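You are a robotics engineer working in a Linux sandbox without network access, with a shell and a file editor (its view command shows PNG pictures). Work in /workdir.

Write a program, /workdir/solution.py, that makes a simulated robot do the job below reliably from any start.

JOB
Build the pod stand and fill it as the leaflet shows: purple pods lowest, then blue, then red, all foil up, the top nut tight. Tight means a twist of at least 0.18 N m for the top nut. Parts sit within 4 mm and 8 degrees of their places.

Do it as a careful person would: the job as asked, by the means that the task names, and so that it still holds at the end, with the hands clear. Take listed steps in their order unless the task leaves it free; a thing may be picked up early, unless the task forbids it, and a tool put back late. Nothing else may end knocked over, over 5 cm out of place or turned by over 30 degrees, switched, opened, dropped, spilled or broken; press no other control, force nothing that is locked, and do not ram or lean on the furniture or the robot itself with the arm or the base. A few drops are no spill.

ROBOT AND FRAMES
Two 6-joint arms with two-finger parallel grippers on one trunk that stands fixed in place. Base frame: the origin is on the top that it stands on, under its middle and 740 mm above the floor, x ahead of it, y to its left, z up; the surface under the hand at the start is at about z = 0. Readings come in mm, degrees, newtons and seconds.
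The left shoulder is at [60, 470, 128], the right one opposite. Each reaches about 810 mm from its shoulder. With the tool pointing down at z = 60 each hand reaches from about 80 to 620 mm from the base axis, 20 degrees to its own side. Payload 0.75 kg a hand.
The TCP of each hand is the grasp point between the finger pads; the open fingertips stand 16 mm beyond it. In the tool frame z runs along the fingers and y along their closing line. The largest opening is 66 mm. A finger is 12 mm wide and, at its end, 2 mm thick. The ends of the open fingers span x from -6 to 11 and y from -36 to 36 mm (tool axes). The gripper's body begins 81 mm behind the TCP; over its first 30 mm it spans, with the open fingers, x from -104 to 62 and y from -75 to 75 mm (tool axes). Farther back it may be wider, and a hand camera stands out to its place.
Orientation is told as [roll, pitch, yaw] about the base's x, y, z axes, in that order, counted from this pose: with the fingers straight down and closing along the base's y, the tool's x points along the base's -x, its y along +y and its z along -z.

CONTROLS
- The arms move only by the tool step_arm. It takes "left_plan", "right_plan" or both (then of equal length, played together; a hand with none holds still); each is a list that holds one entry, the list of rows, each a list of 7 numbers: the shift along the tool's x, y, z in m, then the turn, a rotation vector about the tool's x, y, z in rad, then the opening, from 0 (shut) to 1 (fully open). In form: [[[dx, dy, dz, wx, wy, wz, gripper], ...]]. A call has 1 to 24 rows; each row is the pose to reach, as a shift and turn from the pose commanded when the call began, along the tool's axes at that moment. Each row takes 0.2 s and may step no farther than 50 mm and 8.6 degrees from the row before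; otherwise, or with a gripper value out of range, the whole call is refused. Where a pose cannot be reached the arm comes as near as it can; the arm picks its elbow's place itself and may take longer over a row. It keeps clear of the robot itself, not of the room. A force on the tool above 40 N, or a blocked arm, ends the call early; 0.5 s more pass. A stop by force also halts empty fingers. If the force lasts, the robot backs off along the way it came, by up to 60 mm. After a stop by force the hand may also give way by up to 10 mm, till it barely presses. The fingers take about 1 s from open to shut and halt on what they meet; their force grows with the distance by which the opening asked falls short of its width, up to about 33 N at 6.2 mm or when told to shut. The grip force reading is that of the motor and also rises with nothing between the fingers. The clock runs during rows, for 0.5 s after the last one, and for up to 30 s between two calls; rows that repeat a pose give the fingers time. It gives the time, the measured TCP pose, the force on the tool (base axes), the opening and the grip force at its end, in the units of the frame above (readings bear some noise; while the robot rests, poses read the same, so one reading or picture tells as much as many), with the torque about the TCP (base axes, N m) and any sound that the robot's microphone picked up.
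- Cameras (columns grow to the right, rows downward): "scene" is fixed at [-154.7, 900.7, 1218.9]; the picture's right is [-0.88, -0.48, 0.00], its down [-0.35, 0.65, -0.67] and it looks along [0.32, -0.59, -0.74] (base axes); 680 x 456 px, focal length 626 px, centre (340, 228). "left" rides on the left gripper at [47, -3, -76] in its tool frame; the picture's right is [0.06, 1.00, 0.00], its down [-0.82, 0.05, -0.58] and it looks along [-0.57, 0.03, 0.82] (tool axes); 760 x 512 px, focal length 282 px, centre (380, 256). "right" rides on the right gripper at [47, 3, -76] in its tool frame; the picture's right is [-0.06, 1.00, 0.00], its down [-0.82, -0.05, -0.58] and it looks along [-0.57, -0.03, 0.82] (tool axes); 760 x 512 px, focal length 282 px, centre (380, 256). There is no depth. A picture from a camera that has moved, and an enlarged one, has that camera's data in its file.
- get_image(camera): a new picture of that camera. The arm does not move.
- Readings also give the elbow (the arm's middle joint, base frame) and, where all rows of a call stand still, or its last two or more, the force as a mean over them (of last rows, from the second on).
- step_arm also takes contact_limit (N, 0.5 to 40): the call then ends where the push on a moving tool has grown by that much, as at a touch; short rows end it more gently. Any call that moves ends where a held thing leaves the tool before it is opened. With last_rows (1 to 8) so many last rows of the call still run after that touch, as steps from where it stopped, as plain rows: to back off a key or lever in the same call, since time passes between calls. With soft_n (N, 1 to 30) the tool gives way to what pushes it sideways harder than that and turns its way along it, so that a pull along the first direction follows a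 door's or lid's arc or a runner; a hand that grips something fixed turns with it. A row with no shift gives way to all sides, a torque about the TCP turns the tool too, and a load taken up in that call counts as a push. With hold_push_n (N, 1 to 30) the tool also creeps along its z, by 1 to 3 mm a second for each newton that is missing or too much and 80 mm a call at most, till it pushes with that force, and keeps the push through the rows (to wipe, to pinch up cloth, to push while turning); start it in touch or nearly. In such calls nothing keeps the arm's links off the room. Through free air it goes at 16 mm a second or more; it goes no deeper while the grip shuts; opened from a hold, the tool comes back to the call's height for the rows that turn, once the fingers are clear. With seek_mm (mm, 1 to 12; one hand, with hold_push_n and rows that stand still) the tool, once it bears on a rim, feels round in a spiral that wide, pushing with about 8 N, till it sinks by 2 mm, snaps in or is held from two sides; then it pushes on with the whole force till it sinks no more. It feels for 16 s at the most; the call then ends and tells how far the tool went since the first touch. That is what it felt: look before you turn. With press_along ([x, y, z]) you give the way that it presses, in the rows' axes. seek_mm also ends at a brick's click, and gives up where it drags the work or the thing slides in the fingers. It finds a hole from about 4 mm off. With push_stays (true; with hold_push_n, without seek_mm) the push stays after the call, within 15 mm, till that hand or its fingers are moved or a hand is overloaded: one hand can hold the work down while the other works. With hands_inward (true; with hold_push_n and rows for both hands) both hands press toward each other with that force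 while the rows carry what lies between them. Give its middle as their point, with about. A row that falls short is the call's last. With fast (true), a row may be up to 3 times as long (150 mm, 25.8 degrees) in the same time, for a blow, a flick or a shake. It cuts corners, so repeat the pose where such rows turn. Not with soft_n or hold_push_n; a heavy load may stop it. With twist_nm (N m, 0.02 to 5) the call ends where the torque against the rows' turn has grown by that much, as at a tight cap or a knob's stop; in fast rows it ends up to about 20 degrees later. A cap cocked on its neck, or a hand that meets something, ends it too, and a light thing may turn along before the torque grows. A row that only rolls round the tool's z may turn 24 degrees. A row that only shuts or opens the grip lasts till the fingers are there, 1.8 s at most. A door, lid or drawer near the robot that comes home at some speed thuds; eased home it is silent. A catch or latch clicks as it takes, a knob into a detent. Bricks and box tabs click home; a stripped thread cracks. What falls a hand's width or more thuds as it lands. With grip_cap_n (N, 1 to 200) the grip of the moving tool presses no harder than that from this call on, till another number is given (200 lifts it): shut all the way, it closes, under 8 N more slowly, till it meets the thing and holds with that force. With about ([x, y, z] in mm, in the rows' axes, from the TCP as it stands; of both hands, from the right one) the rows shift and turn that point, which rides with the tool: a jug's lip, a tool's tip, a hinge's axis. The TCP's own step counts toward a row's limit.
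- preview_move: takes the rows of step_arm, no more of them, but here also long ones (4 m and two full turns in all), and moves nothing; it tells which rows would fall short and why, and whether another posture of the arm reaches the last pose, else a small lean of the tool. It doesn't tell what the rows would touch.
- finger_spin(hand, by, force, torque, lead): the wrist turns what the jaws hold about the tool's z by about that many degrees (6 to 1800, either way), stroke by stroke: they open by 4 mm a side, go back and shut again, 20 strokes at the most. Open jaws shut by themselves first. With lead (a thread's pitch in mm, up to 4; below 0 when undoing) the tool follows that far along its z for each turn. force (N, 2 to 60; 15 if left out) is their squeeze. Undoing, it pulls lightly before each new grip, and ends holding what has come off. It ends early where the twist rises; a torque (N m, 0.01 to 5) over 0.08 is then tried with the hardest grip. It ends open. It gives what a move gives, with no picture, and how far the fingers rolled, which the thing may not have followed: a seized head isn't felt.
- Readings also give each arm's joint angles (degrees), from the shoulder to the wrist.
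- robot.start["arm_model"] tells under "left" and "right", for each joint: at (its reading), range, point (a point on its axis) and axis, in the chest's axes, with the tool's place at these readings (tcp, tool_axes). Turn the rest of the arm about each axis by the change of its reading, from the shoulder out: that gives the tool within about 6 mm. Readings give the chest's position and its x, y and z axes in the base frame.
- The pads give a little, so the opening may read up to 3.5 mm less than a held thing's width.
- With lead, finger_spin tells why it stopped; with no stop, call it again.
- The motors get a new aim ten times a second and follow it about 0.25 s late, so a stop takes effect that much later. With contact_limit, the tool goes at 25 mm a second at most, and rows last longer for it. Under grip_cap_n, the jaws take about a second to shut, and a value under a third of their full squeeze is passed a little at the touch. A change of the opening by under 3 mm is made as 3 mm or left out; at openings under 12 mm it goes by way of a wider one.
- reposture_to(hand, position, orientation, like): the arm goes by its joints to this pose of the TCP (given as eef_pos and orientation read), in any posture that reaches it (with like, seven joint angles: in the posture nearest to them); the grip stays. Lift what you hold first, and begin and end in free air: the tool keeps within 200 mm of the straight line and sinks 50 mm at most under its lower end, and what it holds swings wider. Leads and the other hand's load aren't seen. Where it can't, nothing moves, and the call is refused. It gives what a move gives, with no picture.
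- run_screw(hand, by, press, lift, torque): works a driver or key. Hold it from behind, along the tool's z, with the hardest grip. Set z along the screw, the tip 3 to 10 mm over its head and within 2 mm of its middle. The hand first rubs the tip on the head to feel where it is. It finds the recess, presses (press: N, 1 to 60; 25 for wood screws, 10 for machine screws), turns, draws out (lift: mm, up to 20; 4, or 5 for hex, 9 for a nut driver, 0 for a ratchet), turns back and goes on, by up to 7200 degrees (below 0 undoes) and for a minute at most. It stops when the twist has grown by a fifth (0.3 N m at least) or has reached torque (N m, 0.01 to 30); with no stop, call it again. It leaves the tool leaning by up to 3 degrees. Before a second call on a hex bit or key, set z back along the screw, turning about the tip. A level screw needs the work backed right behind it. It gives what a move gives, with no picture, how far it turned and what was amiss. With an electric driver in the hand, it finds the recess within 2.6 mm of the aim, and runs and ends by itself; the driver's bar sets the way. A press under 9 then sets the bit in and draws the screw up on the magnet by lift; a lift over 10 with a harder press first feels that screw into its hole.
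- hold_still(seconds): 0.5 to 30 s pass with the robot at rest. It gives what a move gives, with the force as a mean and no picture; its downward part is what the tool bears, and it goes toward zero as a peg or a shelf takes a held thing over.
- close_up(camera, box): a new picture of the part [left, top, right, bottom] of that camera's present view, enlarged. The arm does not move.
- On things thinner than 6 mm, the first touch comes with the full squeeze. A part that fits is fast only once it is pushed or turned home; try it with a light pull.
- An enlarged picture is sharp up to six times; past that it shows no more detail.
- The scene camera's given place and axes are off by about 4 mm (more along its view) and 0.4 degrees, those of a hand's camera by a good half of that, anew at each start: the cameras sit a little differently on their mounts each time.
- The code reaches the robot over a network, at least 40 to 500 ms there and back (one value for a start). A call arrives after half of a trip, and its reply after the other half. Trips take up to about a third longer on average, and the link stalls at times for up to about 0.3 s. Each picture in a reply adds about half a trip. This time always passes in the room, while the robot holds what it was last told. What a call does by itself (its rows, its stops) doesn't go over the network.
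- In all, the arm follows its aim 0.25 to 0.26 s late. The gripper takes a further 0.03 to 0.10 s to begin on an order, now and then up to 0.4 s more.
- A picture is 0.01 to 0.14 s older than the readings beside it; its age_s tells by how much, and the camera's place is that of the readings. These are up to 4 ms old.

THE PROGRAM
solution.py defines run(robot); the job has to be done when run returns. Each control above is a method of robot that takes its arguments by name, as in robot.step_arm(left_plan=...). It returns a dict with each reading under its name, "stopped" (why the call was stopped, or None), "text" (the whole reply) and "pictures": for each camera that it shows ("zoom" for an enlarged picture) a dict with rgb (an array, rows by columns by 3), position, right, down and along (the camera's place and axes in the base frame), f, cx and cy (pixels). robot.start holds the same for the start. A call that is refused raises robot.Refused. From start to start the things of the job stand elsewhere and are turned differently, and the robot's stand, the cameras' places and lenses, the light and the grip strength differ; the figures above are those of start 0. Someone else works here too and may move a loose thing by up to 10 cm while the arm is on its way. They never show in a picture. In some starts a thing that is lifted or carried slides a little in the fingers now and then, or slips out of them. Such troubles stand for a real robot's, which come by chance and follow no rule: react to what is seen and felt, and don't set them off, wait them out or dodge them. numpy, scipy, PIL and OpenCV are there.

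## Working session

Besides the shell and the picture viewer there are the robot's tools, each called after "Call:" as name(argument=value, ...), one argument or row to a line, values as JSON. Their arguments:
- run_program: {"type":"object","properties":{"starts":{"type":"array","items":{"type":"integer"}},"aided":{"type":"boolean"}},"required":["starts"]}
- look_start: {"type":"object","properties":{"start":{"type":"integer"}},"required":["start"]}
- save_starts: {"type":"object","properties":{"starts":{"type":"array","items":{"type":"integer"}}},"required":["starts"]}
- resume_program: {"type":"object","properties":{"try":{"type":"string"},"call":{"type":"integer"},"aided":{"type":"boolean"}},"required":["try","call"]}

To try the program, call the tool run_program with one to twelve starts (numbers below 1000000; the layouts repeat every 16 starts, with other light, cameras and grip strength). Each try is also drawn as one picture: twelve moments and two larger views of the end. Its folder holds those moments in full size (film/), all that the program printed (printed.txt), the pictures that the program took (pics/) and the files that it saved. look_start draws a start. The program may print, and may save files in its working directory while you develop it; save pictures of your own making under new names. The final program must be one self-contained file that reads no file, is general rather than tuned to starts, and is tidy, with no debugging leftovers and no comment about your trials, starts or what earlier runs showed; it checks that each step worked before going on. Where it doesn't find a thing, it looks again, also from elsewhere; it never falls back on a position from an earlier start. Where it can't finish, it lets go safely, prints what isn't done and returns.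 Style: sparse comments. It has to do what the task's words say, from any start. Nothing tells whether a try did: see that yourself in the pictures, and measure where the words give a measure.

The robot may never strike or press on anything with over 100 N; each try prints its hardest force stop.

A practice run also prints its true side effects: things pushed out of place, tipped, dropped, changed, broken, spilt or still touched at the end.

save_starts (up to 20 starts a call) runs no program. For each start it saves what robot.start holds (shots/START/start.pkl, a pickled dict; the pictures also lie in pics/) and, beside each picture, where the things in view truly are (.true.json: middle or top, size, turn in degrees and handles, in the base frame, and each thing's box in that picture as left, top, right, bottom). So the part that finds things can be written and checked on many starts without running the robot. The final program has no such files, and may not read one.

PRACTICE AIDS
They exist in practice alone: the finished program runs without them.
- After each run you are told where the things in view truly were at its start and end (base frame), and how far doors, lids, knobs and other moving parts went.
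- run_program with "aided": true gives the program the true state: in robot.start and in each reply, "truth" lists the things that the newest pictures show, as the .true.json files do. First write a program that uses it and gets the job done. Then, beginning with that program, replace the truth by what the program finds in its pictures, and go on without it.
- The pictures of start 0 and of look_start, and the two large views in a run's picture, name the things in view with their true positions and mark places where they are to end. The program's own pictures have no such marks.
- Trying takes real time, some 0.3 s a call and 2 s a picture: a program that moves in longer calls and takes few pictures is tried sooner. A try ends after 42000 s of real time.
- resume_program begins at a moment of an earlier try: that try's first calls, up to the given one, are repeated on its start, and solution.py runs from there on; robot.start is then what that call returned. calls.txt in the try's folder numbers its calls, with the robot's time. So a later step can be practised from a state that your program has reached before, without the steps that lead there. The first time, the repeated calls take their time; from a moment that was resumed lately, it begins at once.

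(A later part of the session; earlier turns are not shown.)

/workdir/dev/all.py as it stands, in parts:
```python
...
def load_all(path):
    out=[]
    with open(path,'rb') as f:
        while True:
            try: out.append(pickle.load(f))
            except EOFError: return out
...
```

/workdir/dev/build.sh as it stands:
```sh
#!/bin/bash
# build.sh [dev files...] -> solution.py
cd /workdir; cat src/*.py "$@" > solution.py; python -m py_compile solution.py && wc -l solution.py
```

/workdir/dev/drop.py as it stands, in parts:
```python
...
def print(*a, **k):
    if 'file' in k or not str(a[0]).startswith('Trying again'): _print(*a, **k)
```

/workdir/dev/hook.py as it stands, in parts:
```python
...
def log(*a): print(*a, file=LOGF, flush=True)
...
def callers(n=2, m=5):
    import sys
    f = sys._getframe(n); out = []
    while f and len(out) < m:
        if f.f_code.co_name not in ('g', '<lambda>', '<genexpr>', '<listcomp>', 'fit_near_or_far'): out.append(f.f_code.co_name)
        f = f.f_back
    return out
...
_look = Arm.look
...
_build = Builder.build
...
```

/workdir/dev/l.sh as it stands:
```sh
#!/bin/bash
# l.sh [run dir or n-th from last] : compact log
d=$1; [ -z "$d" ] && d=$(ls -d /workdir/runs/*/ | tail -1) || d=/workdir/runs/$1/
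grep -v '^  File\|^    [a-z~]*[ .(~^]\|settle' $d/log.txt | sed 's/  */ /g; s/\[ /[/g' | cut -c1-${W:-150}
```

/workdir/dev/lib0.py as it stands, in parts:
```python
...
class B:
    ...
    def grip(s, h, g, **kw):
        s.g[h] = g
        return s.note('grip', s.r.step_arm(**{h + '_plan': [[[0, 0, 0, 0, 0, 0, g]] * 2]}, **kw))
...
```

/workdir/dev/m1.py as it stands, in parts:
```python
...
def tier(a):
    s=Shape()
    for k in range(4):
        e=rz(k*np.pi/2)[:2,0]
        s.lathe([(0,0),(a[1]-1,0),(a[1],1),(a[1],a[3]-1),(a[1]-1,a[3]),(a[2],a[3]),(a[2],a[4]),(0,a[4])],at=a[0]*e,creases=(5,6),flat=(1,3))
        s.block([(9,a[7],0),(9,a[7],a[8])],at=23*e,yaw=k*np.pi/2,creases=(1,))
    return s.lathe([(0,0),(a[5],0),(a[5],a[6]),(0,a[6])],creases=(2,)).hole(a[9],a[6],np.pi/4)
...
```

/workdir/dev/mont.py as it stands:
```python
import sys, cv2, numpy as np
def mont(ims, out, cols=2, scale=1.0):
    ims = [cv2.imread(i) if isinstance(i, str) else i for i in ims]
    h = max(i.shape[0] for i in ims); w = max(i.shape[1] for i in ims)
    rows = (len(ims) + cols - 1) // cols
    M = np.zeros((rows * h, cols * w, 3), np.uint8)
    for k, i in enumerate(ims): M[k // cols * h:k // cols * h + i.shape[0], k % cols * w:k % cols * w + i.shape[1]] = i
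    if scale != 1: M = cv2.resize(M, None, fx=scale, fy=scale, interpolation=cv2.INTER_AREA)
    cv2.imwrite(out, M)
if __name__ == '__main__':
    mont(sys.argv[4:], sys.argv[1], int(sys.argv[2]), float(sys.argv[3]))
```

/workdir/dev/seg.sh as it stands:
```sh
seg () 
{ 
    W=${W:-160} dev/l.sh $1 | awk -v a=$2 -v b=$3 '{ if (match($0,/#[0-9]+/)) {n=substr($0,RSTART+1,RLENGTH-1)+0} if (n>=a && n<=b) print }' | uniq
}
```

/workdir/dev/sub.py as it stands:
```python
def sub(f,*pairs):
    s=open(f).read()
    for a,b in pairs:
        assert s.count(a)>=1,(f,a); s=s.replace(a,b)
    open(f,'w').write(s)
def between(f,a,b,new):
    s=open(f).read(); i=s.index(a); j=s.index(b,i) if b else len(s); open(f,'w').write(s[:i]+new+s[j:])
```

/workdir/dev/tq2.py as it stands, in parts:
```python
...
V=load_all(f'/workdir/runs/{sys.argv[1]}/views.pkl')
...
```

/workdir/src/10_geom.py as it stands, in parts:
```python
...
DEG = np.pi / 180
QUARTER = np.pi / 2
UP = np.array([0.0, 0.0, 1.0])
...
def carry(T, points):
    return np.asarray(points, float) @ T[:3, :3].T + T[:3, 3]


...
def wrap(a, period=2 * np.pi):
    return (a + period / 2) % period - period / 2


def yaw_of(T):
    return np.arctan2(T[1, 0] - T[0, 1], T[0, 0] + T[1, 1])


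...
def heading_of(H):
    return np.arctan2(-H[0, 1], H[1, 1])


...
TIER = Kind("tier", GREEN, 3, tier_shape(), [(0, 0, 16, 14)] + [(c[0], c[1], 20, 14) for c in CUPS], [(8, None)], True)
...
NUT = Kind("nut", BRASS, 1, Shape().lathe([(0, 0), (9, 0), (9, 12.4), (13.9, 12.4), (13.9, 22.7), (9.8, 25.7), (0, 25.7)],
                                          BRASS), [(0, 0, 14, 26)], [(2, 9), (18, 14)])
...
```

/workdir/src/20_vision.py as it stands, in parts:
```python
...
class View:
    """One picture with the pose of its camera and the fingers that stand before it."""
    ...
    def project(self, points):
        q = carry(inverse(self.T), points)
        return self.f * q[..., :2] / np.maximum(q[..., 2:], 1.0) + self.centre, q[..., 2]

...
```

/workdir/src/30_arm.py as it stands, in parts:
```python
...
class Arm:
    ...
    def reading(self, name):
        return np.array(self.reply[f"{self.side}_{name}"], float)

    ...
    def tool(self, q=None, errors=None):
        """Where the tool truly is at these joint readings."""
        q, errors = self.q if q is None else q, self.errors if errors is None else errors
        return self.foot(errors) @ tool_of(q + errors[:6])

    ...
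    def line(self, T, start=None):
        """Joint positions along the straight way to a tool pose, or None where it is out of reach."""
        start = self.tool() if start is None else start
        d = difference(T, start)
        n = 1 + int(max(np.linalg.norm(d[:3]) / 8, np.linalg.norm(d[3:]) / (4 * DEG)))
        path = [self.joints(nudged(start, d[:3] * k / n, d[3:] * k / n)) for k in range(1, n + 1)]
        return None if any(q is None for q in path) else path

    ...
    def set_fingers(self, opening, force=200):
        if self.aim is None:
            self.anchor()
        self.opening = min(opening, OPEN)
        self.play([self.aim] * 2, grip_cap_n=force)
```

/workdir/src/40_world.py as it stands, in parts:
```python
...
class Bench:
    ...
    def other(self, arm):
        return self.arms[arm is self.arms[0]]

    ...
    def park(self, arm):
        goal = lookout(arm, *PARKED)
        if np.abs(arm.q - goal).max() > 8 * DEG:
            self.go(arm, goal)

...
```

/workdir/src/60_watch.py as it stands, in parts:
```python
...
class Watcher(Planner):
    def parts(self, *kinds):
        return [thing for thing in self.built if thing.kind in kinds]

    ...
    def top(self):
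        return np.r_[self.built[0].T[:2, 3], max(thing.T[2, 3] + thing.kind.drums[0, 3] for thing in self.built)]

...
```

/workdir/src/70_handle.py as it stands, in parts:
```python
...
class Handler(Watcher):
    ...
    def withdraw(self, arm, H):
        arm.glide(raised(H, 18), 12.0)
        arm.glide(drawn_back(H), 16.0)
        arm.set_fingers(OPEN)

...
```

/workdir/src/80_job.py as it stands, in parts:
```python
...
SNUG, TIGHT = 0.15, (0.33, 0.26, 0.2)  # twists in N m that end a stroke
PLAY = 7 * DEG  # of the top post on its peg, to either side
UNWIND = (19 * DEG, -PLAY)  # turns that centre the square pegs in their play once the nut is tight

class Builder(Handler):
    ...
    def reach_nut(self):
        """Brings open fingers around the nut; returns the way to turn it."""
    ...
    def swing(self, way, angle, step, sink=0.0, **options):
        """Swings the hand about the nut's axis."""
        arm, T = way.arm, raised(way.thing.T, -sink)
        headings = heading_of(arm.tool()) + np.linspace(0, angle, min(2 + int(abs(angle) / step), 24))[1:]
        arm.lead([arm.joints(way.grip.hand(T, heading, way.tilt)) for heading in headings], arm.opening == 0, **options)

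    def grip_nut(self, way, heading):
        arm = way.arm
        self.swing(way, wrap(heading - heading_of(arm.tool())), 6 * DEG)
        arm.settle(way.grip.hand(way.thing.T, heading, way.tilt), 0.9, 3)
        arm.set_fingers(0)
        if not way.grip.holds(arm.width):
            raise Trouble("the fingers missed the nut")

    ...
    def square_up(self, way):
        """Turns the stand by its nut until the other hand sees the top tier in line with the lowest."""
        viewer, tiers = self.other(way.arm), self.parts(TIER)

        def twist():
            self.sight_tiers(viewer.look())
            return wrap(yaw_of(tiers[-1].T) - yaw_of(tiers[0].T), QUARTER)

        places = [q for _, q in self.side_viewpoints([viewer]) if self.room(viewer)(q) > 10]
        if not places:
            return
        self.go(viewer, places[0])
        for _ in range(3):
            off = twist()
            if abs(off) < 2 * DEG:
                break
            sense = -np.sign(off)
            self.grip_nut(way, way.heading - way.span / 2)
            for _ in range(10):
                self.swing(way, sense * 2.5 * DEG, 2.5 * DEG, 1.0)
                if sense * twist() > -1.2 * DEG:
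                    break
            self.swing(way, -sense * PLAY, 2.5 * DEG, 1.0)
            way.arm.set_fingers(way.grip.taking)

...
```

```bash
cd /workdir && python - <<'EOF'
exec(open('dev/sub.py').read())
sub('src/80_job.py', ('''PLAY = 7 * DEG  # of the top post on its peg, to either side
UNWIND = (19 * DEG, -PLAY)''','''PLAY = 3 * DEG  # of a part on its square peg, to either side
UNWIND = (20 * DEG, -5 * DEG)'''),
('''sees the top tier in line with the lowest."""
        viewer, tiers = self.other(way.arm), self.parts(TIER)
''','''sees the upper tiers in line with the lowest."""
        viewer, (lowest, *upper) = self.other(way.arm), self.parts(TIER)
'''),
("return wrap(yaw_of(tiers[-1].T) - yaw_of(tiers[0].T), QUARTER)","return np.mean([wrap(yaw_of(tier.T) - yaw_of(lowest.T), QUARTER) for tier in upper])"),
("if abs(off) < 2 * DEG:","if abs(off) < 1.5 * DEG:"),
("for _ in range(10):\n                self.swing(way, sense","for _ in range(6):\n                self.swing(way, sense"),
("sense * twist() > -1.2 * DEG","sense * twist() > -0.7 * DEG"))
EOF
cat > dev/fin.py <<'EOF'

# ======== dev: after the build, logs the true yaws and probes the nut's torque (aided)
def true_yaws(b, z, half):
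    P = b.robot.start['pictures']['scene']; uv = View(P, np.ones(3)).project(np.r_[b.top()[:2], z])[0]
    r = b.robot.close_up(camera='scene', box=[int(x) for x in np.r_[uv - (1.5 * half, half), uv + (1.5 * half, half)]])
    tr = r['truth']; tr = tr['things'] if isinstance(tr, dict) else tr
    return [(t['name'][:8], t['centre'][2], t['yaw']) for t in sorted(tr, key=lambda t: t['centre'][2]) if 'coffee' not in t['name']]
_sq = Builder.square_up
def sq(self, way):
    log('FIN before', true_yaws(self, 200, 12), true_yaws(self, 100, 44)); _sq(self, way); log('FIN after', true_yaws(self, 200, 12), true_yaws(self, 100, 44))
Builder.square_up = sq
def main(b):
    _build(b)
    for a in b.arms: b.park(a)
    log('FIN end', true_yaws(b, 200, 12), true_yaws(b, 100, 44))
    way = b.reach_nut(); b.grip_nut(way, way.heading - way.span / 2 - 20 * DEG)
    for k in range(22):
        b.swing(way, 2.5 * DEG, 2.5 * DEG, 0.5); log('FIN undo', k, round(float(heading_of(way.arm.tool()) / DEG), 1), way.arm.reading('moment')[2], true_yaws(b, 200, 12))
    way.arm.set_fingers(way.grip.taking); b.withdraw(way.arm, way.arm.tool())
EOF
dev/build.sh dev/hook.py dev/fin.py
```

```text
2200 solution.py
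```

Call:
run_program(
  starts=[0,3,13,14],
  aided=true,
)

```text
start 0: the program ran to its end; ended at 1415 s after 739 calls; force stops 0; side effects: none; picture: runs/046_start0/film.png
truly, at the start (base frame, mm): pod tier middle [366.0, 185.0, 7.0], turned -3.0 degrees; ristretto coffee pod middle [265.0, -115.0, 14.0], turned 4.0 degrees; ristretto coffee pod middle [193.0, -80.0, 14.0], turned 123.0 degrees; ristretto coffee pod middle [479.0, -211.0, 14.0], turned -130.0 degrees; ristretto coffee pod middle [168.0, -348.0, 14.0], turned 158.0 degrees; post middle [387.0, -189.0, 37.0], turned 75.0 degrees; pod tier middle [303.0, 347.0, 7.0], turned -97.0 degrees; lungo coffee pod middle [331.0, -92.0, 14.0], turned 9.0 degrees; lungo coffee pod middle [418.0, -348.0, 14.0], turned -103.0 degrees; lungo coffee pod middle [206.0, -247.0, 14.0], turned 91.0 degrees; lungo coffee pod middle [229.0, -451.0, 14.0], turned -118.0 degrees; post middle [501.0, 61.0, 37.0], turned 17.0 degrees; pod tier middle [562.0, 245.0, 7.0], turned -73.0 degrees; decaf coffee pod middle [494.0, -293.0, 14.0], turned 30.0 degrees; decaf coffee pod middle [486.0, -404.0, 14.0], turned 140.0 degrees; decaf coffee pod middle [279.0, -177.0, 14.0], turned -3.0 degrees
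truly, at the end (base frame, mm): pod tier middle [345.0, 20.0, 81.0], turned 0.0 degrees; ristretto coffee pod middle [345.0, -27.0, 34.0], turned -41.0 degrees; ristretto coffee pod middle [346.0, 69.0, 34.0], turned 63.0 degrees; ristretto coffee pod middle [393.0, 19.0, 34.0], turned -116.0 degrees; ristretto coffee pod middle [297.0, 21.0, 34.0], turned 71.0 degrees; post middle [345.0, 20.0, 125.0], turned 95.0 degrees; pod tier middle [345.0, 20.0, 139.0], turned -176.0 degrees; lungo coffee pod middle [345.0, -27.0, 92.0], turned -21.0 degrees; lungo coffee pod middle [345.0, 67.0, 92.0], turned -103.0 degrees; lungo coffee pod middle [298.0, 20.0, 92.0], turned 45.0 degrees; lungo coffee pod middle [393.0, 21.0, 92.0], turned 168.0 degrees; post middle [345.0, 20.0, 67.0], turned 3.0 degrees; pod tier middle [345.0, 20.0, 23.0], turned -90.0 degrees; decaf coffee pod middle [342.0, 67.0, 150.0], turned 92.0 degrees; decaf coffee pod middle [298.0, 16.0, 149.0], turned 64.0 degrees; decaf coffee pod middle [393.0, 23.0, 150.0], turned 158.0 degrees
Trying again: the post does not go home.
The stand is built and filled, and its nut is tight.

start 3: the program ran to its end; ended at 1640 s after 818 calls; force stops 0; side effects: none; picture: runs/046_start3/film.png
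truly, at the start (base frame, mm): pod tier middle [130.0, 160.0, 7.0], turned 72.0 degrees; ristretto coffee pod middle [283.0, -308.0, 14.0], turned 101.0 degrees; ristretto coffee pod middle [160.0, -7.0, 14.0], turned 14.0 degrees; ristretto coffee pod middle [474.0, 67.0, 14.0], turned -130.0 degrees; ristretto coffee pod middle [201.0, -455.0, 14.0], turned -134.0 degrees; post middle [415.0, -259.0, 37.0], turned 103.0 degrees; pod tier middle [296.0, 369.0, 7.0], turned -119.0 degrees; lungo coffee pod middle [282.0, -421.0, 14.0], turned 70.0 degrees; lungo coffee pod middle [291.0, -184.0, 14.0], turned -158.0 degrees; lungo coffee pod middle [459.0, -83.0, 14.0], turned 0.0 degrees; lungo coffee pod middle [427.0, -382.0, 14.0], turned 67.0 degrees; post middle [520.0, -181.0, 37.0], turned -111.0 degrees; pod tier middle [496.0, 236.0, 7.0], turned -95.0 degrees; decaf coffee pod middle [109.0, -113.0, 14.0], turned -73.0 degrees; decaf coffee pod middle [111.0, -233.0, 14.0], turned -71.0 degrees; decaf coffee pod middle [176.0, -127.0, 14.0], turned -7.0 degrees
truly, at the end (base frame, mm): pod tier middle [345.0, 20.0, 81.0], turned -180.0 degrees; ristretto coffee pod middle [347.0, 68.0, 34.0], turned 70.0 degrees; ristretto coffee pod middle [344.0, -28.0, 34.0], turned -17.0 degrees; ristretto coffee pod middle [392.0, 19.0, 34.0], turned -146.0 degrees; ristretto coffee pod middle [298.0, 21.0, 34.0], turned 104.0 degrees; post middle [345.0, 20.0, 125.0], turned 95.0 degrees; pod tier middle [345.0, 20.0, 139.0], turned -85.0 degrees; lungo coffee pod middle [298.0, 19.0, 92.0], turned 71.0 degrees; lungo coffee pod middle [345.0, 68.0, 92.0], turned -100.0 degrees; lungo coffee pod middle [393.0, 19.0, 92.0], turned 14.0 degrees; lungo coffee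 pod middle [346.0, -27.0, 92.0], turned 67.0 degrees; post middle [345.0, 20.0, 67.0], turned -87.0 degrees; pod tier middle [345.0, 20.0, 23.0], turned -91.0 degrees; decaf coffee pod middle [349.0, -27.0, 150.0], turned -130.0 degrees; decaf coffee pod middle [342.0, 67.0, 149.0], turned -159.0 degrees; decaf coffee pod middle [298.0, 16.0, 150.0], turned 28.0 degrees
Trying again: the blue pod is no longer there.
The stand is built and filled, and its nut is tight.

start 13: the program ran to its end; ended at 1573 s after 816 calls; force stops 0; side effects: none; picture: runs/046_start13/film.png
truly, at the start (base frame, mm): pod tier middle [242.0, 228.0, 7.0], turned 148.0 degrees; ristretto coffee pod middle [503.0, -33.0, 14.0], turned 14.0 degrees; ristretto coffee pod middle [201.0, -28.0, 14.0], turned -98.0 degrees; ristretto coffee pod middle [307.0, -337.0, 14.0], turned -162.0 degrees; ristretto coffee pod middle [408.0, -253.0, 14.0], turned 57.0 degrees; post middle [379.0, 356.0, 37.0], turned -173.0 degrees; pod tier middle [245.0, 457.0, 7.0], turned -141.0 degrees; lungo coffee pod middle [190.0, -366.0, 14.0], turned 14.0 degrees; lungo coffee pod middle [402.0, -468.0, 14.0], turned -123.0 degrees; lungo coffee pod middle [304.0, -156.0, 14.0], turned -109.0 degrees; lungo coffee pod middle [402.0, -346.0, 14.0], turned 72.0 degrees; post middle [203.0, 55.0, 37.0], turned -110.0 degrees; pod tier middle [464.0, 204.0, 7.0], turned -8.0 degrees; decaf coffee pod middle [470.0, -467.0, 14.0], turned 69.0 degrees; decaf coffee pod middle [181.0, -261.0, 14.0], turned 115.0 degrees; decaf coffee pod middle [118.0, -99.0, 14.0], turned 4.0 degrees
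truly, at the end (base frame, mm): pod tier middle [345.0, 20.0, 81.0], turned 180.0 degrees; ristretto coffee pod middle [346.0, -27.0, 34.0], turned -3.0 degrees; ristretto coffee pod middle [344.0, 68.0, 34.0], turned -113.0 degrees; ristretto coffee pod middle [297.0, 20.0, 34.0], turned -176.0 degrees; ristretto coffee pod middle [393.0, 21.0, 34.0], turned 118.0 degrees; post middle [345.0, 20.0, 125.0], turned -175.0 degrees; pod tier middle [345.0, 20.0, 139.0], turned -176.0 degrees; lungo coffee pod middle [298.0, 20.0, 92.0], turned -93.0 degrees; lungo coffee pod middle [393.0, 19.0, 92.0], turned -110.0 degrees; lungo coffee pod middle [345.0, -28.0, 91.0], turned -66.0 degrees; lungo coffee pod middle [346.0, 67.0, 92.0], turned 70.0 degrees; post middle [345.0, 20.0, 67.0], turned -88.0 degrees; pod tier middle [345.0, 20.0, 23.0], turned 1.0 degrees; decaf coffee pod middle [297.0, 17.0, 149.0], turned 101.0 degrees; decaf coffee pod middle [393.0, 23.0, 150.0], turned 73.0 degrees; decaf coffee pod middle [342.0, 68.0, 150.0], turned -54.0 degrees
Trying again: the purple pod is no longer there.
The stand is built and filled, and its nut is tight.

start 14: the program ran to its end; ended at 1647 s after 756 calls; force stops 0; side effects: none; picture: runs/046_start14/film.png
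truly, at the start (base frame, mm): pod tier middle [126.0, 259.0, 7.0], turned 174.0 degrees; ristretto coffee pod middle [370.0, -121.0, 14.0], turned -121.0 degrees; ristretto coffee pod middle [520.0, -212.0, 14.0], turned 14.0 degrees; ristretto coffee pod middle [328.0, -364.0, 14.0], turned -166.0 degrees; ristretto coffee pod middle [143.0, -347.0, 14.0], turned -177.0 degrees; post middle [614.0, 303.0, 37.0], turned -12.0 degrees; pod tier middle [323.0, 379.0, 7.0], turned 23.0 degrees; lungo coffee pod middle [243.0, -335.0, 14.0], turned 107.0 degrees; lungo coffee pod middle [448.0, -109.0, 14.0], turned 176.0 degrees; lungo coffee pod middle [426.0, -480.0, 14.0], turned -84.0 degrees; lungo coffee pod middle [260.0, -231.0, 14.0], turned 2.0 degrees; post middle [417.0, 162.0, 37.0], turned -95.0 degrees; pod tier middle [545.0, 153.0, 7.0], turned 137.0 degrees; decaf coffee pod middle [219.0, -116.0, 14.0], turned 16.0 degrees; decaf coffee pod middle [454.0, -289.0, 14.0], turned 51.0 degrees; decaf coffee pod middle [233.0, 103.0, 14.0], turned 14.0 degrees
truly, at the end (base frame, mm): pod tier middle [345.0, 20.0, 139.0], turned -176.0 degrees; ristretto coffee pod middle [347.0, 68.0, 34.0], turned -108.0 degrees; ristretto coffee pod middle [344.0, -28.0, 34.0], turned 42.0 degrees; ristretto coffee pod middle [393.0, 20.0, 34.0], turned -167.0 degrees; ristretto coffee pod middle [297.0, 22.0, 34.0], turned 17.0 degrees; post middle [345.0, 20.0, 125.0], turned -85.0 degrees; pod tier middle [345.0, 20.0, 81.0], turned 0.0 degrees; lungo coffee pod middle [297.0, 20.0, 92.0], turned 92.0 degrees; lungo coffee pod middle [393.0, 19.0, 92.0], turned -172.0 degrees; lungo coffee pod middle [345.0, -28.0, 92.0], turned 21.0 degrees; lungo coffee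 pod middle [346.0, 67.0, 92.0], turned -29.0 degrees; post middle [345.0, 20.0, 67.0], turned -88.0 degrees; pod tier middle [345.0, 20.0, 23.0], turned 89.0 degrees; decaf coffee pod middle [342.0, 67.0, 149.0], turned -28.0 degrees; decaf coffee pod middle [392.0, 23.0, 150.0], turned 55.0 degrees; decaf coffee pod middle [298.0, 17.0, 149.0], turned 3.0 degrees
The stand is built and filled, and its nut is tight.
```

```bash
cd /workdir; for s in 0 3 13 14; do echo "-- $s"; grep -h 'FIN before\|FIN after\|FIN end\|stopped True' runs/046_start$s/log.txt | sed "s/'//g; s/\.0//g" | cut -c1-330; done; grep -h 'FIN undo' runs/046_start0/log.txt | sed "s/'//g; s/\.0\b//g" | cut -c1-200
```

```text
-- 0
  #645 stroke -105 tq 0.15 stopped True
  #653 stroke -60 tq 0.33 stopped True
FIN before [(pod tier, 23, -90), (post, 67, 0), (pod tier, 81, -3), (post, 125, 91), (pod tier, 139, -180), (threaded, 183, -180)] [(pod tier, 23, -90), (post, 67, 0), (pod tier, 81, -3), (post, 125, 91), (pod tier, 139, -180)]
FIN after [(pod tier, 23, -90), (post, 67, 0), (pod tier, 81, -3), (post, 125, 91), (pod tier, 139, -180)] [(pod tier, 23, -90), (post, 67, 0), (pod tier, 81, -3), (post, 125, 91), (pod tier, 139, -180)]
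FIN end [(pod tier, 23, -90), (post, 67, 0), (pod tier, 81, -3), (post, 125, 91), (pod tier, 139, -180)] [(pod tier, 23, -90), (post, 67, 0), (pod tier, 81, -3), (post, 125, 91), (pod tier, 139, -180)]
-- 3
  #729 stroke -105 tq 0.15 stopped True
  #739 stroke -60 tq 0.33 stopped True
FIN before [(pod tier, 23, -91), (post, 67, -92), (pod tier, 81, 176), (pod tier, 139, -90), (threaded, 183, 179)] [(pod tier, 23, -91), (post, 67, -92), (pod tier, 81, 176), (post, 125, 91), (pod tier, 139, -90)]
FIN after [(pod tier, 23, -91), (post, 67, -92), (pod tier, 81, 176), (post, 125, 91), (pod tier, 139, -90)] [(pod tier, 23, -91), (post, 67, -92), (pod tier, 81, 176), (post, 125, 91), (pod tier, 139, -90)]
FIN end [(pod tier, 23, -91), (post, 67, -92), (pod tier, 81, 176), (post, 125, 91), (pod tier, 139, -90)] [(pod tier, 23, -91), (post, 67, -92), (pod tier, 81, 176), (post, 125, 91), (pod tier, 139, -90)]
-- 13
  #709 stroke -105 tq 0.15 stopped True
  #723 stroke -60 tq 0.26 stopped True
FIN before [(pod tier, 23, 1), (post, 67, -91), (pod tier, 81, 177), (post, 125, -179), (pod tier, 139, 180)] [(pod tier, 23, 1), (post, 67, -91), (pod tier, 81, 177), (post, 125, -179), (pod tier, 139, 180)]
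FIN after [(pod tier, 23, 1), (post, 67, -89), (pod tier, 81, 179), (post, 125, -176), (pod tier, 139, -177)] [(pod tier, 23, 1), (post, 67, -89), (pod tier, 81, 179), (post, 125, -176), (pod tier, 139, -177)]
FIN end [(pod tier, 23, 1), (post, 67, -89), (pod tier, 81, 179), (post, 125, -176), (pod tier, 139, -177)] [(pod tier, 23, 1), (post, 67, -89), (pod tier, 81, 179), (post, 125, -176), (pod tier, 139, -177)]
-- 14
  #658 stroke -105 tq 0.15 stopped True
  #666 stroke -60 tq 0.33 stopped True
FIN before [(pod tier, 23, 89), (post, 67, -92), (pod tier, 81, -5), (post, 125, -90), (pod tier, 139, 179), (threaded, 183, 178)] [(pod tier, 23, 89), (post, 67, -92), (pod tier, 81, -5), (post, 125, -90), (pod tier, 139, 179), (threaded, 183, 178)]
FIN after [(pod tier, 23, 89), (post, 67, -91), (pod tier, 81, -3), (post, 125, -88), (pod tier, 139, -179)] [(pod tier, 23, 89), (post, 67, -91), (pod tier, 81, -3), (post, 125, -88), (pod tier, 139, -179)]
FIN end [(pod tier, 23, 89), (post, 67, -91), (pod tier, 81, -3), (post, 125, -88), (pod tier, 139, -179)] [(pod tier, 23, 89), (post, 67, -91), (pod tier, 81, -3), (post, 125, -88), (pod tier, 139, -179)]
FIN undo 0 49.7 -0.08 [(pod tier, 23, -90), (post, 67, 0), (pod tier, 81, -3), (post, 125, 91), (pod tier, 139, -180)]
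FIN undo 1 52.2 -0.04 [(pod tier, 23, -90), (post, 67, 0), (pod tier, 81, -2), (post, 125, 92), (pod tier, 139, -178)]
FIN undo 2 54.8 -0.1 [(pod tier, 23, -90), (post, 67, 2), (pod tier, 81, 0), (post, 125, 95), (pod tier, 139, -176)]
FIN undo 3 56.9 -0.15 [(pod tier, 23, -90), (post, 67, 3), (pod tier, 81, 1), (post, 125, 96), (pod tier, 139, -174)]
FIN undo 4 59.1 -0.25 [(pod tier, 23, -90), (post, 67, 3), (pod tier, 81, 1), (post, 125, 98), (pod tier, 139, -173)]
FIN undo 5 61.1 -0.32 [(pod tier, 23, -90), (post, 67, 4), (pod tier, 81, 2), (post, 125, 99), (pod tier, 139, -172)]
FIN undo 6 63.2 -0.35 [(pod tier, 23, -90), (post, 67, 4), (pod tier, 81, 2), (post, 125, 100), (pod tier, 139, -170)]
FIN undo 7 65.2 -0.41 [(pod tier, 23, -90), (post, 67, 4), (pod tier, 81, 2), (post, 125, 101), (pod tier, 139, -170)]
FIN undo 8 67.2 -0.35 [(pod tier, 23, -90), (post, 67, 4), (pod tier, 81, 2), (post, 125, 101), (pod tier, 139, -170)]
FIN undo 9 69.3 -0.35 [(pod tier, 23, -90), (post, 67, 4), (pod tier, 81, 2), (post, 125, 100), (pod tier, 139, -171)]
FIN undo 10 71.3 -0.32 [(pod tier, 23, -90), (post, 67, 4), (pod tier, 81, 2), (post, 125, 100), (pod tier, 139, -171)]
FIN undo 11 73.8 -0.26 [(pod tier, 23, -90), (post, 67, 4), (pod tier, 81, 2), (post, 125, 99), (pod tier, 139, -172)]
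FIN undo 12 76.2 -0.2 [(pod tier, 23, -90), (post, 67, 3), (pod tier, 81, 1), (post, 125, 97), (pod tier, 139, -174)]
FIN undo 13 78.6 -0.18 [(pod tier, 23, -90), (post, 67, 3), (pod tier, 81, 1), (post, 125, 97), (pod tier, 139, -174)]
FIN undo 14 80.7 -0.17 [(pod tier, 23, -90), (post, 67, 3), (pod tier, 81, 0), (post, 125, 96), (pod tier, 139, -175)]
FIN undo 15 83.1 -0.14 [(pod tier, 23, -90), (post, 67, 3), (pod tier, 81, 0), (post, 125, 96), (pod tier, 139, -175)]
FIN undo 16 85.2 -0.14 [(pod tier, 23, -90), (post, 67, 3), (pod tier, 81, 0), (post, 125, 96), (pod tier, 139, -175)]
FIN undo 17 87.5 -0.14 [(pod tier, 23, -90), (post, 67, 3), (pod tier, 81, 0), (post, 125, 96), (pod tier, 139, -176)]
FIN undo 18 89.7 -0.14 [(pod tier, 23, -90), (post, 67, 3), (pod tier, 81, 0), (post, 125, 96), (pod tier, 139, -176)]
FIN undo 19 92.4 -0.15 [(pod tier, 23, -90), (post, 67, 3), (pod tier, 81, 0), (post, 125, 95), (pod tier, 139, -176)]
FIN undo 20 94.6 -0.13 [(pod tier, 23, -90), (post, 67, 3), (pod tier, 81, 0), (post, 125, 95), (pod tier, 139, -176)]
FIN undo 21 97.1 -0.15 [(pod tier, 23, -90), (post, 67, 3), (pod tier, 81, 0), (post, 125, 95), (pod tier, 139, -176)]
```

```bash
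cd /workdir && for s in 0 3 13 14; do echo "-- $s: $(grep -h 'FIN undo' runs/046_start$s/log.txt | awk '{printf "%s ", $5}')"; done; . dev/seg.sh; seg 046_start13 700 726 | grep -v 'fit#' | cut -c1-150;  seg 045_start33 695 735 | grep -v 'fit#' | cut -c1-130 | tail -22
```

```text
-- 0: -0.08 -0.04 -0.1 -0.15 -0.25 -0.32 -0.35 -0.41 -0.35 -0.35 -0.32 -0.26 -0.2 -0.18 -0.17 -0.14 -0.14 -0.14 -0.14 -0.15 -0.13 -0.15 
-- 3: -0.11 -0.09 -0.1 -0.07 -0.13 -0.23 -0.25 -0.34 -0.33 -0.32 -0.28 -0.21 -0.17 -0.17 -0.16 -0.14 -0.11 -0.14 -0.11 -0.14 -0.11 -0.14 
-- 13: 0.0 -0.1 -0.16 -0.24 -0.24 -0.29 -0.28 -0.24 -0.25 -0.17 -0.13 -0.11 -0.14 -0.08 -0.13 -0.09 -0.11 -0.15 -0.09 -0.12 -0.11 -0.11 
-- 14: -0.09 -0.09 -0.13 -0.19 -0.23 -0.32 -0.32 -0.26 -0.36 -0.35 -0.29 -0.18 -0.16 -0.16 -0.15 -0.14 -0.12 -0.12 -0.15 -0.11 -0.08 -0.15 
 #700 set_fingers w 43.8 gf 0.1 F [-3.2 2.9 -0.6] M [-3. 8. 3.]
 #700 stroke -105 tq 0.15 stopped False
 #701 sight_nut 0.83
 #706 set_fingers w 26.9 gf 19.9 F [0.1 -0.8 -0.4] M [5. -1. 8.]
 !#707 step_arm stopped in row 6 (left hand): the torque grew by the amount asked; the commanded pose is now the measured one ['stopped in row 6 (left
 #709 set_fingers w 43.8 gf 0.0 F [-0.6 1.6 -1. ] M [-4. -5. -1.]
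 #709 stroke -105 tq 0.15 stopped True
 #710 sight_nut 0.53
 #714 set_fingers w 26.9 gf 19.8 F [3. -7.6 2.3] M [14. -8. -1.]
 #716 set_fingers w 44.2 gf 0.0 F [-5.5 5.6 -1.9] M [-5. 1. 9.]
 #716 stroke -60 tq 0.33 stopped False
 #718 set_fingers w 26.9 gf 20.7 F [-1.5 4.8 -0.3] M [-5. -1. -10.]
 !#719 step_arm stopped in row 14 (left hand): the torque grew by the amount asked; the commanded pose is now the measured one ['stopped in row 14 (le
 #723 set_fingers w 43.8 gf 0.0 F [3.3 -6.8 2.2] M [12. 9. 7.]
 #723 stroke -60 tq 0.26 stopped True
 #724 sight_nut 0.37
FIN before [('pod tier', 23.0, 1.0), ('post', 67.0, -91.0), ('pod tier', 81.0, 177.0), ('post', 125.0, -179.0), ('pod tier', 139.0, 180.0)] [('pod tie
 #703 set_fingers w 26.7 gf 23.9 F [-1.2 3.5 0.9] M [15. 7. -1.]
 #705 set_fingers w 43.8 gf 0.0 F [-4.8 4. -1.6] M [1. -3. 9.]
 #705 stroke -105 tq 0.15 stopped False
 #706 sight_nut 1.48
 #708 set_fingers w 26.7 gf 24.1 F [-1.9 7.9 0.3] M [2. -9. -10.]
 #710 set_fingers w 43.8 gf 0.1 F [-6. 4.8 -3.4] M [-8. -1. 12.]
 #710 stroke -105 tq 0.15 stopped False
 #711 sight_nut 1.14
 #713 set_fingers w 27.0 gf 23.5 F [-2.1 8.4 -0.9] M [-12. -11. -4.]
 #715 set_fingers w 43.8 gf 0.1 F [-3.4 3.7 -1. ] M [2. 4. 5.]
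 #715 stroke -105 tq 0.15 stopped False
 #716 sight_nut 0.67
 #719 set_fingers w 26.7 gf 23.7 F [-2.1 7.9 -0.1] M [-2. -6. -9.]
 !#720 step_arm stopped in row 20 (left hand): the torque grew by the amount asked; the commanded pose is now the measured one ['s
 #722 set_fingers w 43.8 gf 0.2 F [4.2 -4.1 1.4] M [8. 8. -11.]
 #722 stroke -105 tq 0.15 stopped True
 #723 sight_nut 0.46
 #728 set_fingers w 26.7 gf 24.2 F [-1. 4.1 -0.1] M [3. 11. 10.]
 #730 set_fingers w 43.8 gf 0.0 F [-1.9 3.2 -0.2] M [-2. -2. -2.]
 #730 stroke -60 tq 0.33 stopped False
 #732 set_fingers w 26.7 gf 24.0 F [-2.8 7.1 0.8] M [-4. -1. -7.]
 !#733 step_arm stopped in row 8 (left hand): the torque grew by the amount asked; the commanded pose is now the measured one ['st
```

```bash
cd /workdir && cat dev/tq2.py; grep -h "nut" runs/029_start*/log.txt | head -12 | cut -c1-400; python - <<'EOF'
exec(open('/workdir/dev/all.py').read())
for run in sorted(glob.glob('/workdir/runs/02[69]*'))+sorted(glob.glob('/workdir/runs/046*'))[:1]:
    try: V=load_all(run+'/views.pkl')
    except Exception as e: continue
    n=0
    for d in V[::-1]:
        tr=d.get('truth'); tr=tr['things'] if isinstance(tr,dict) else tr or []
        m=[t for t in tr if 'nut' in t['name']]
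        if m: print(run,d['n'],m); n+=1
        if n>0: break
EOF
grep -h 'set_fingers w 26' runs/04[2-6]*/log.txt runs/03[0-8]*/log.txt /dev/null >/dev/null; for d in runs/03[0278]_* runs/04[56]_*; do grep -h 'set_fingers w 26' $d/log.txt | tail -1 | awk '{printf "%s ", $6}'; done
```

```text
exec(open('/workdir/dev/all.py').read())
V=load_all(f'/workdir/runs/{sys.argv[1]}/views.pkl')
for d in [d for d in V if d['f']>400]:
    y={t['name']+(str(round(t['centre'][2])) if 'tier' in t['name'] else ''):t['yaw'] for t in d['truth']}
    if 'top nut' in y: print(d['n'],[c for c in d['caller'] if c in('lead','set_fingers')],'w',d['width'],'post %.0f tier3 %.0f past %.0f'%(wrap(y['stand roof']+293,90),wrap(y['pod tier139'],90),wrap(-62-(y['top nut']-y['stand roof']-293),360)))
    fit#599 sight_nut nut good 0.83 seen 1.00 size 322 d [-0.  -0.1 -0.4  1.2  0.2 -0. ]
  #599 sight_nut 0.23
    fit#637 sight_nut nut good 0.79 seen 1.00 size 320 d [-0.1  0.1 -0.1  1.   0.3  0. ]
  #637 sight_nut 0.09
    fit#678 sight_nut nut good 0.85 seen 1.00 size 320 d [-0.1  0.2 -0.   1.   0.2  0. ]
  #678 sight_nut 0.07
    fit#714 sight_nut nut good 0.88 seen 1.00 size 319 d [-0.   0.3  0.1  0.9  0.  -0. ]
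  #714 sight_nut 0.13
/workdir/runs/029_start0 746 [{'name': 'top nut', 'centre': [345.0, 20.0, 220.0], 'size': [28.0, 28.0, 26.0], 'yaw': -154.0, 'tilt': 0, 'foot_top_z': [207.0, 233.0]}]
21.4 21.8 27.7 26.9 26.7 32.8 19.9 32.8 32.3 33.0 32.1 29.1 33.0 29.2 22.1 32.8 26.0 28.3 33.2 29.5 33.0 28.3 26.9 33.1 30.0 33.1 24.0 23.0 33.1 22.3 33.1 20.5 32.7 28.3 
```

```bash
cd /workdir && cat > dev/fin.py <<'EOF'

# ======== dev: logs the nut's true angle while it is tightened, then probes its torque both ways (aided)
FIN = {'on': False}
def nut_state(b, arm, tag):
    m = arm.reading('moment')[2]; q = arm.q; _look(arm, carry(b.parts(NUT)[0].T, 18 * UP), 14); arm.q = q
    tr = b.robot.truth; tr = tr['things'] if isinstance(tr, dict) else tr; y = {t['name']: t['yaw'] for t in tr}
    log(f'FIN #{b.robot.n} {tag} hand {heading_of(arm.tool()) / DEG:.1f} M {m:.2f} nut {y.get("top nut")} roof {y.get("stand roof")} stud {y.get("threaded post")} w {arm.width}')
_swing = Builder.swing
def swing_fin(self, way, angle, *a, **k):
    try: _swing(self, way, angle, *a, **k)
    except Interrupted: FIN['on'] = True; raise
    finally:
        if FIN['on']: nut_state(self, way.arm, f'{callers(1, 3)[1]} {angle / DEG:.1f} tq {k.get("twist_nm")}')
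Builder.swing = swing_fin
def main(b):
    _build(b)
    for a in b.arms: b.park(a)
    log('FIN probe'); way = b.reach_nut(); b.grip_nut(way, way.heading - way.span / 2 - 15 * DEG)
    for k in range(18): b.swing(way, 2.5 * DEG, 2.5 * DEG, 0.5)
    for k in range(34): b.swing(way, -2.5 * DEG, 2.5 * DEG, 1.5)
    for k in range(26): b.swing(way, 2.5 * DEG, 2.5 * DEG, 0.5)
    way.arm.set_fingers(way.grip.taking); b.withdraw(way.arm, way.arm.tool())
EOF
dev/build.sh dev/hook.py dev/fin.py; for d in runs/03[0278]_* runs/04[56]_*; do grep -h 'set_fingers w 26' $d/log.txt | tail -1 | awk -v d=$d '$6<23{print d, $6}'; done
```

```text
2203 solution.py
runs/030_start1 21.4
runs/030_start2 21.8
runs/032_start13 19.9
runs/038_start17 22.1
runs/045_start36 22.3
runs/046_start13 20.5
```

Call:
run_program(
  starts=[13,1,3],
  aided=true,
)

```text
start 13: the program ran to its end; ended at 1624 s after 901 calls; force stops 0; side effects: none; picture: runs/047_start13/film.png
truly, at the start (base frame, mm): pod tier middle [242.0, 228.0, 7.0], turned 148.0 degrees; ristretto coffee pod middle [503.0, -33.0, 14.0], turned 14.0 degrees; ristretto coffee pod middle [201.0, -28.0, 14.0], turned -98.0 degrees; ristretto coffee pod middle [307.0, -337.0, 14.0], turned -162.0 degrees; ristretto coffee pod middle [408.0, -253.0, 14.0], turned 57.0 degrees; post middle [379.0, 356.0, 37.0], turned -173.0 degrees; pod tier middle [245.0, 457.0, 7.0], turned -141.0 degrees; lungo coffee pod middle [190.0, -366.0, 14.0], turned 14.0 degrees; lungo coffee pod middle [402.0, -468.0, 14.0], turned -123.0 degrees; lungo coffee pod middle [304.0, -156.0, 14.0], turned -109.0 degrees; lungo coffee pod middle [402.0, -346.0, 14.0], turned 72.0 degrees; post middle [203.0, 55.0, 37.0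], turned -110.0 degrees; pod tier middle [464.0, 204.0, 7.0], turned -8.0 degrees; decaf coffee pod middle [470.0, -467.0, 14.0], turned 69.0 degrees; decaf coffee pod middle [181.0, -261.0, 14.0], turned 115.0 degrees; decaf coffee pod middle [118.0, -99.0, 14.0], turned 4.0 degrees
truly, at the end (base frame, mm): pod tier middle [345.0, 20.0, 81.0], turned -180.0 degrees; ristretto coffee pod middle [345.0, -29.0, 34.0], turned 28.0 degrees; ristretto coffee pod middle [346.0, 68.0, 34.0], turned -114.0 degrees; ristretto coffee pod middle [298.0, 20.0, 34.0], turned -176.0 degrees; ristretto coffee pod middle [393.0, 20.0, 34.0], turned 116.0 degrees; post middle [345.0, 20.0, 125.0], turned -175.0 degrees; pod tier middle [345.0, 20.0, 139.0], turned -177.0 degrees; lungo coffee pod middle [298.0, 20.0, 92.0], turned -94.0 degrees; lungo coffee pod middle [392.0, 20.0, 92.0], turned -108.0 degrees; lungo coffee pod middle [345.0, -27.0, 92.0], turned -65.0 degrees; lungo coffee pod middle [345.0, 68.0, 92.0], turned 72.0 degrees; post middle [345.0, 20.0, 67.0], turned -88.0 degrees; pod tier middle [345.0, 20.0, 23.0], turned 0.0 degrees; decaf coffee pod middle [297.0, 17.0, 149.0], turned 102.0 degrees; decaf coffee pod middle [392.0, 22.0, 150.0], turned 58.0 degrees; decaf coffee pod middle [342.0, 67.0, 149.0], turned -54.0 degrees
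The stand is built and filled, and its nut is tight.

start 1: the program ran to its end; ended at 1901 s after 921 calls; force stops 0; side effects: none; picture: runs/047_start1/film.png
truly, at the start (base frame, mm): pod tier middle [206.0, 219.0, 7.0], turned -19.0 degrees; ristretto coffee pod middle [180.0, 81.0, 14.0], turned -99.0 degrees; ristretto coffee pod middle [96.0, -313.0, 14.0], turned 41.0 degrees; ristretto coffee pod middle [483.0, -165.0, 14.0], turned -79.0 degrees; ristretto coffee pod middle [463.0, -314.0, 14.0], turned -4.0 degrees; post middle [519.0, 42.0, 37.0], turned 119.0 degrees; pod tier middle [238.0, 450.0, 7.0], turned 95.0 degrees; lungo coffee pod middle [186.0, -228.0, 14.0], turned 175.0 degrees; lungo coffee pod middle [269.0, -282.0, 14.0], turned 5.0 degrees; lungo coffee pod middle [400.0, -124.0, 14.0], turned -156.0 degrees; lungo coffee pod middle [336.0, -262.0, 14.0], turned 74.0 degrees; post middle [335.0, 174.0, 37.0], turned 120.0 degrees; pod tier middle [555.0, 200.0, 7.0], turned 179.0 degrees; decaf coffee pod middle [405.0, -372.0, 14.0], turned -92.0 degrees; decaf coffee pod middle [487.0, -415.0, 14.0], turned 93.0 degrees; decaf coffee pod middle [211.0, -134.0, 14.0], turned -42.0 degrees
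truly, at the end (base frame, mm): pod tier middle [345.0, 20.0, 81.0], turned 1.0 degrees; ristretto coffee pod middle [394.0, 22.0, 34.0], turned -36.0 degrees; ristretto coffee pod middle [348.0, -28.0, 34.0], turned -122.0 degrees; ristretto coffee pod middle [343.0, 67.0, 34.0], turned -62.0 degrees; ristretto coffee pod middle [298.0, 18.0, 34.0], turned 58.0 degrees; post middle [345.0, 20.0, 67.0], turned 93.0 degrees; pod tier middle [345.0, 20.0, 139.0], turned -174.0 degrees; lungo coffee pod middle [392.0, 20.0, 92.0], turned -140.0 degrees; lungo coffee pod middle [345.0, -28.0, 92.0], turned 69.0 degrees; lungo coffee pod middle [298.0, 20.0, 92.0], turned -140.0 degrees; lungo coffee pod middle [345.0, 68.0, 92.0], turned 62.0 degrees; post middle [345.0, 20.0, 125.0], turned 95.0 degrees; pod tier middle [345.0, 20.0, 23.0], turned -178.0 degrees; decaf coffee pod middle [340.0, 67.0, 150.0], turned 2.0 degrees; decaf coffee pod middle [349.0, -28.0, 150.0], turned 175.0 degrees; decaf coffee pod middle [393.0, 24.0, 150.0], turned -6.0 degrees
The stand is built and filled, and its nut is tight.

start 3: the program ran to its end; ended at 1785 s after 937 calls; force stops 0; side effects: none; picture: runs/047_start3/film.png
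truly, at the start (base frame, mm): pod tier middle [130.0, 160.0, 7.0], turned 72.0 degrees; ristretto coffee pod middle [283.0, -308.0, 14.0], turned 101.0 degrees; ristretto coffee pod middle [160.0, -7.0, 14.0], turned 14.0 degrees; ristretto coffee pod middle [474.0, 67.0, 14.0], turned -130.0 degrees; ristretto coffee pod middle [201.0, -455.0, 14.0], turned -134.0 degrees; post middle [415.0, -259.0, 37.0], turned 103.0 degrees; pod tier middle [296.0, 369.0, 7.0], turned -119.0 degrees; lungo coffee pod middle [282.0, -421.0, 14.0], turned 70.0 degrees; lungo coffee pod middle [291.0, -184.0, 14.0], turned -158.0 degrees; lungo coffee pod middle [459.0, -83.0, 14.0], turned 0.0 degrees; lungo coffee pod middle [427.0, -382.0, 14.0], turned 67.0 degrees; post middle [520.0, -181.0, 37.0], turned -111.0 degrees; pod tier middle [496.0, 236.0, 7.0], turned -95.0 degrees; decaf coffee pod middle [109.0, -113.0, 14.0], turned -73.0 degrees; decaf coffee pod middle [111.0, -233.0, 14.0], turned -71.0 degrees; decaf coffee pod middle [176.0, -127.0, 14.0], turned -7.0 degrees
truly, at the end (base frame, mm): pod tier middle [345.0, 20.0, 81.0], turned -180.0 degrees; ristretto coffee pod middle [393.0, 20.0, 34.0], turned 178.0 degrees; ristretto coffee pod middle [345.0, -27.0, 34.0], turned 29.0 degrees; ristretto coffee pod middle [345.0, 68.0, 34.0], turned -146.0 degrees; ristretto coffee pod middle [298.0, 21.0, 34.0], turned 111.0 degrees; post middle [345.0, 20.0, 125.0], turned 95.0 degrees; pod tier middle [345.0, 20.0, 139.0], turned -87.0 degrees; lungo coffee pod middle [394.0, 21.0, 92.0], turned 70.0 degrees; lungo coffee pod middle [298.0, 20.0, 91.0], turned 174.0 degrees; lungo coffee pod middle [346.0, -27.0, 92.0], turned 17.0 degrees; lungo coffee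 pod middle [345.0, 67.0, 92.0], turned 158.0 degrees; post middle [345.0, 20.0, 67.0], turned -88.0 degrees; pod tier middle [345.0, 20.0, 23.0], turned -90.0 degrees; decaf coffee pod middle [348.0, -27.0, 150.0], turned -130.0 degrees; decaf coffee pod middle [343.0, 67.0, 149.0], turned -158.0 degrees; decaf coffee pod middle [297.0, 17.0, 149.0], turned 27.0 degrees
Trying again: the purple pod is no longer there.
The stand is built and filled, and its nut is tight.
```

```bash
cd /workdir && cat > dev/finplot.py <<'EOF'
import sys,re,numpy as np,cv2
W=520;H=420; ims=[]
for run in sys.argv[1:]:
    L=open(f'/workdir/runs/{run}/log.txt').read().split('\n'); rows=[]; probe=None
    for l in L:
        if l.startswith('FIN probe'): probe=len(rows)
        m=re.match(r'FIN #(\d+) (\S+) (\S+) tq (\S+) hand (\S+) M (\S+) nut (\S+) roof (\S+) stud (\S+)',l)
        if m and m[7]!='None' and m[8]!='None': rows.append((m[1],m[2],float(m[3]),m[4],float(m[5]),float(m[6]),float(m[7]),float(m[8]),m[9]))
    if not rows: print(run,'no rows'); continue
    rel=np.degrees(np.unwrap(np.radians([r[7]-r[6] for r in rows]))); rel-=rel[probe]
    print(run)
    for r,a in zip(rows[:probe+1],rel): print('  ',r,'rel %.0f'%a)
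    im=np.full((H,W,3),255,np.uint8); P=lambda a,m:(int(330+a*8),int(240-m*400))
    for m in np.arange(-.4,.61,.1): cv2.line(im,P(-50,m),P(30,m),(220,220,220)); cv2.putText(im,'%.1f'%m,(0,P(0,m)[1]),0,.4,(0,0,0))
    for a in range(-40,21,10): cv2.line(im,P(a,-1),P(a,1),(220,220,220)); cv2.putText(im,str(a),(P(a,0)[0],H-5),0,.4,(0,0,0))
    for i in range(probe+1,len(rows)):
        col=(0,0,255) if rows[i][2]<0 else (255,0,0) if i<probe+20 else (0,160,0)
        cv2.line(im,P(rel[i-1],rows[i-1][5]),P(rel[i],rows[i][5]),col,1,cv2.LINE_AA); cv2.circle(im,P(rel[i],rows[i][5]),2,col,-1)
    cv2.putText(im,run,(40,20),0,.6,(0,0,0)); ims.append(im)
cv2.imwrite('/tmp/a.png',np.hstack(ims))
EOF
rm -f /tmp/a.png; python dev/finplot.py 047_start13 047_start1 047_start3
```

```text
047_start13 no rows
047_start1 no rows
047_start3 no rowsTraceback (most recent call last):
  File "/workdir/dev/finplot.py", line 20, in <module>
    cv2.imwrite('/tmp/a.png',np.hstack(ims))
                             ~~~~~~~~~^^^^^
    return _nx.concatenate(arrs, 1, dtype=dtype, casting=casting)
           ~~~~~~~~~~~~~~~^^^^^^^^^^^^^^^^^^^^^^^^^^^^^^^^^^^^^^^
ValueError: need at least one array to concatenate
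```

View /tmp/a.png

```text
The path /tmp/a.png does not exist. Please provide a valid path.
```

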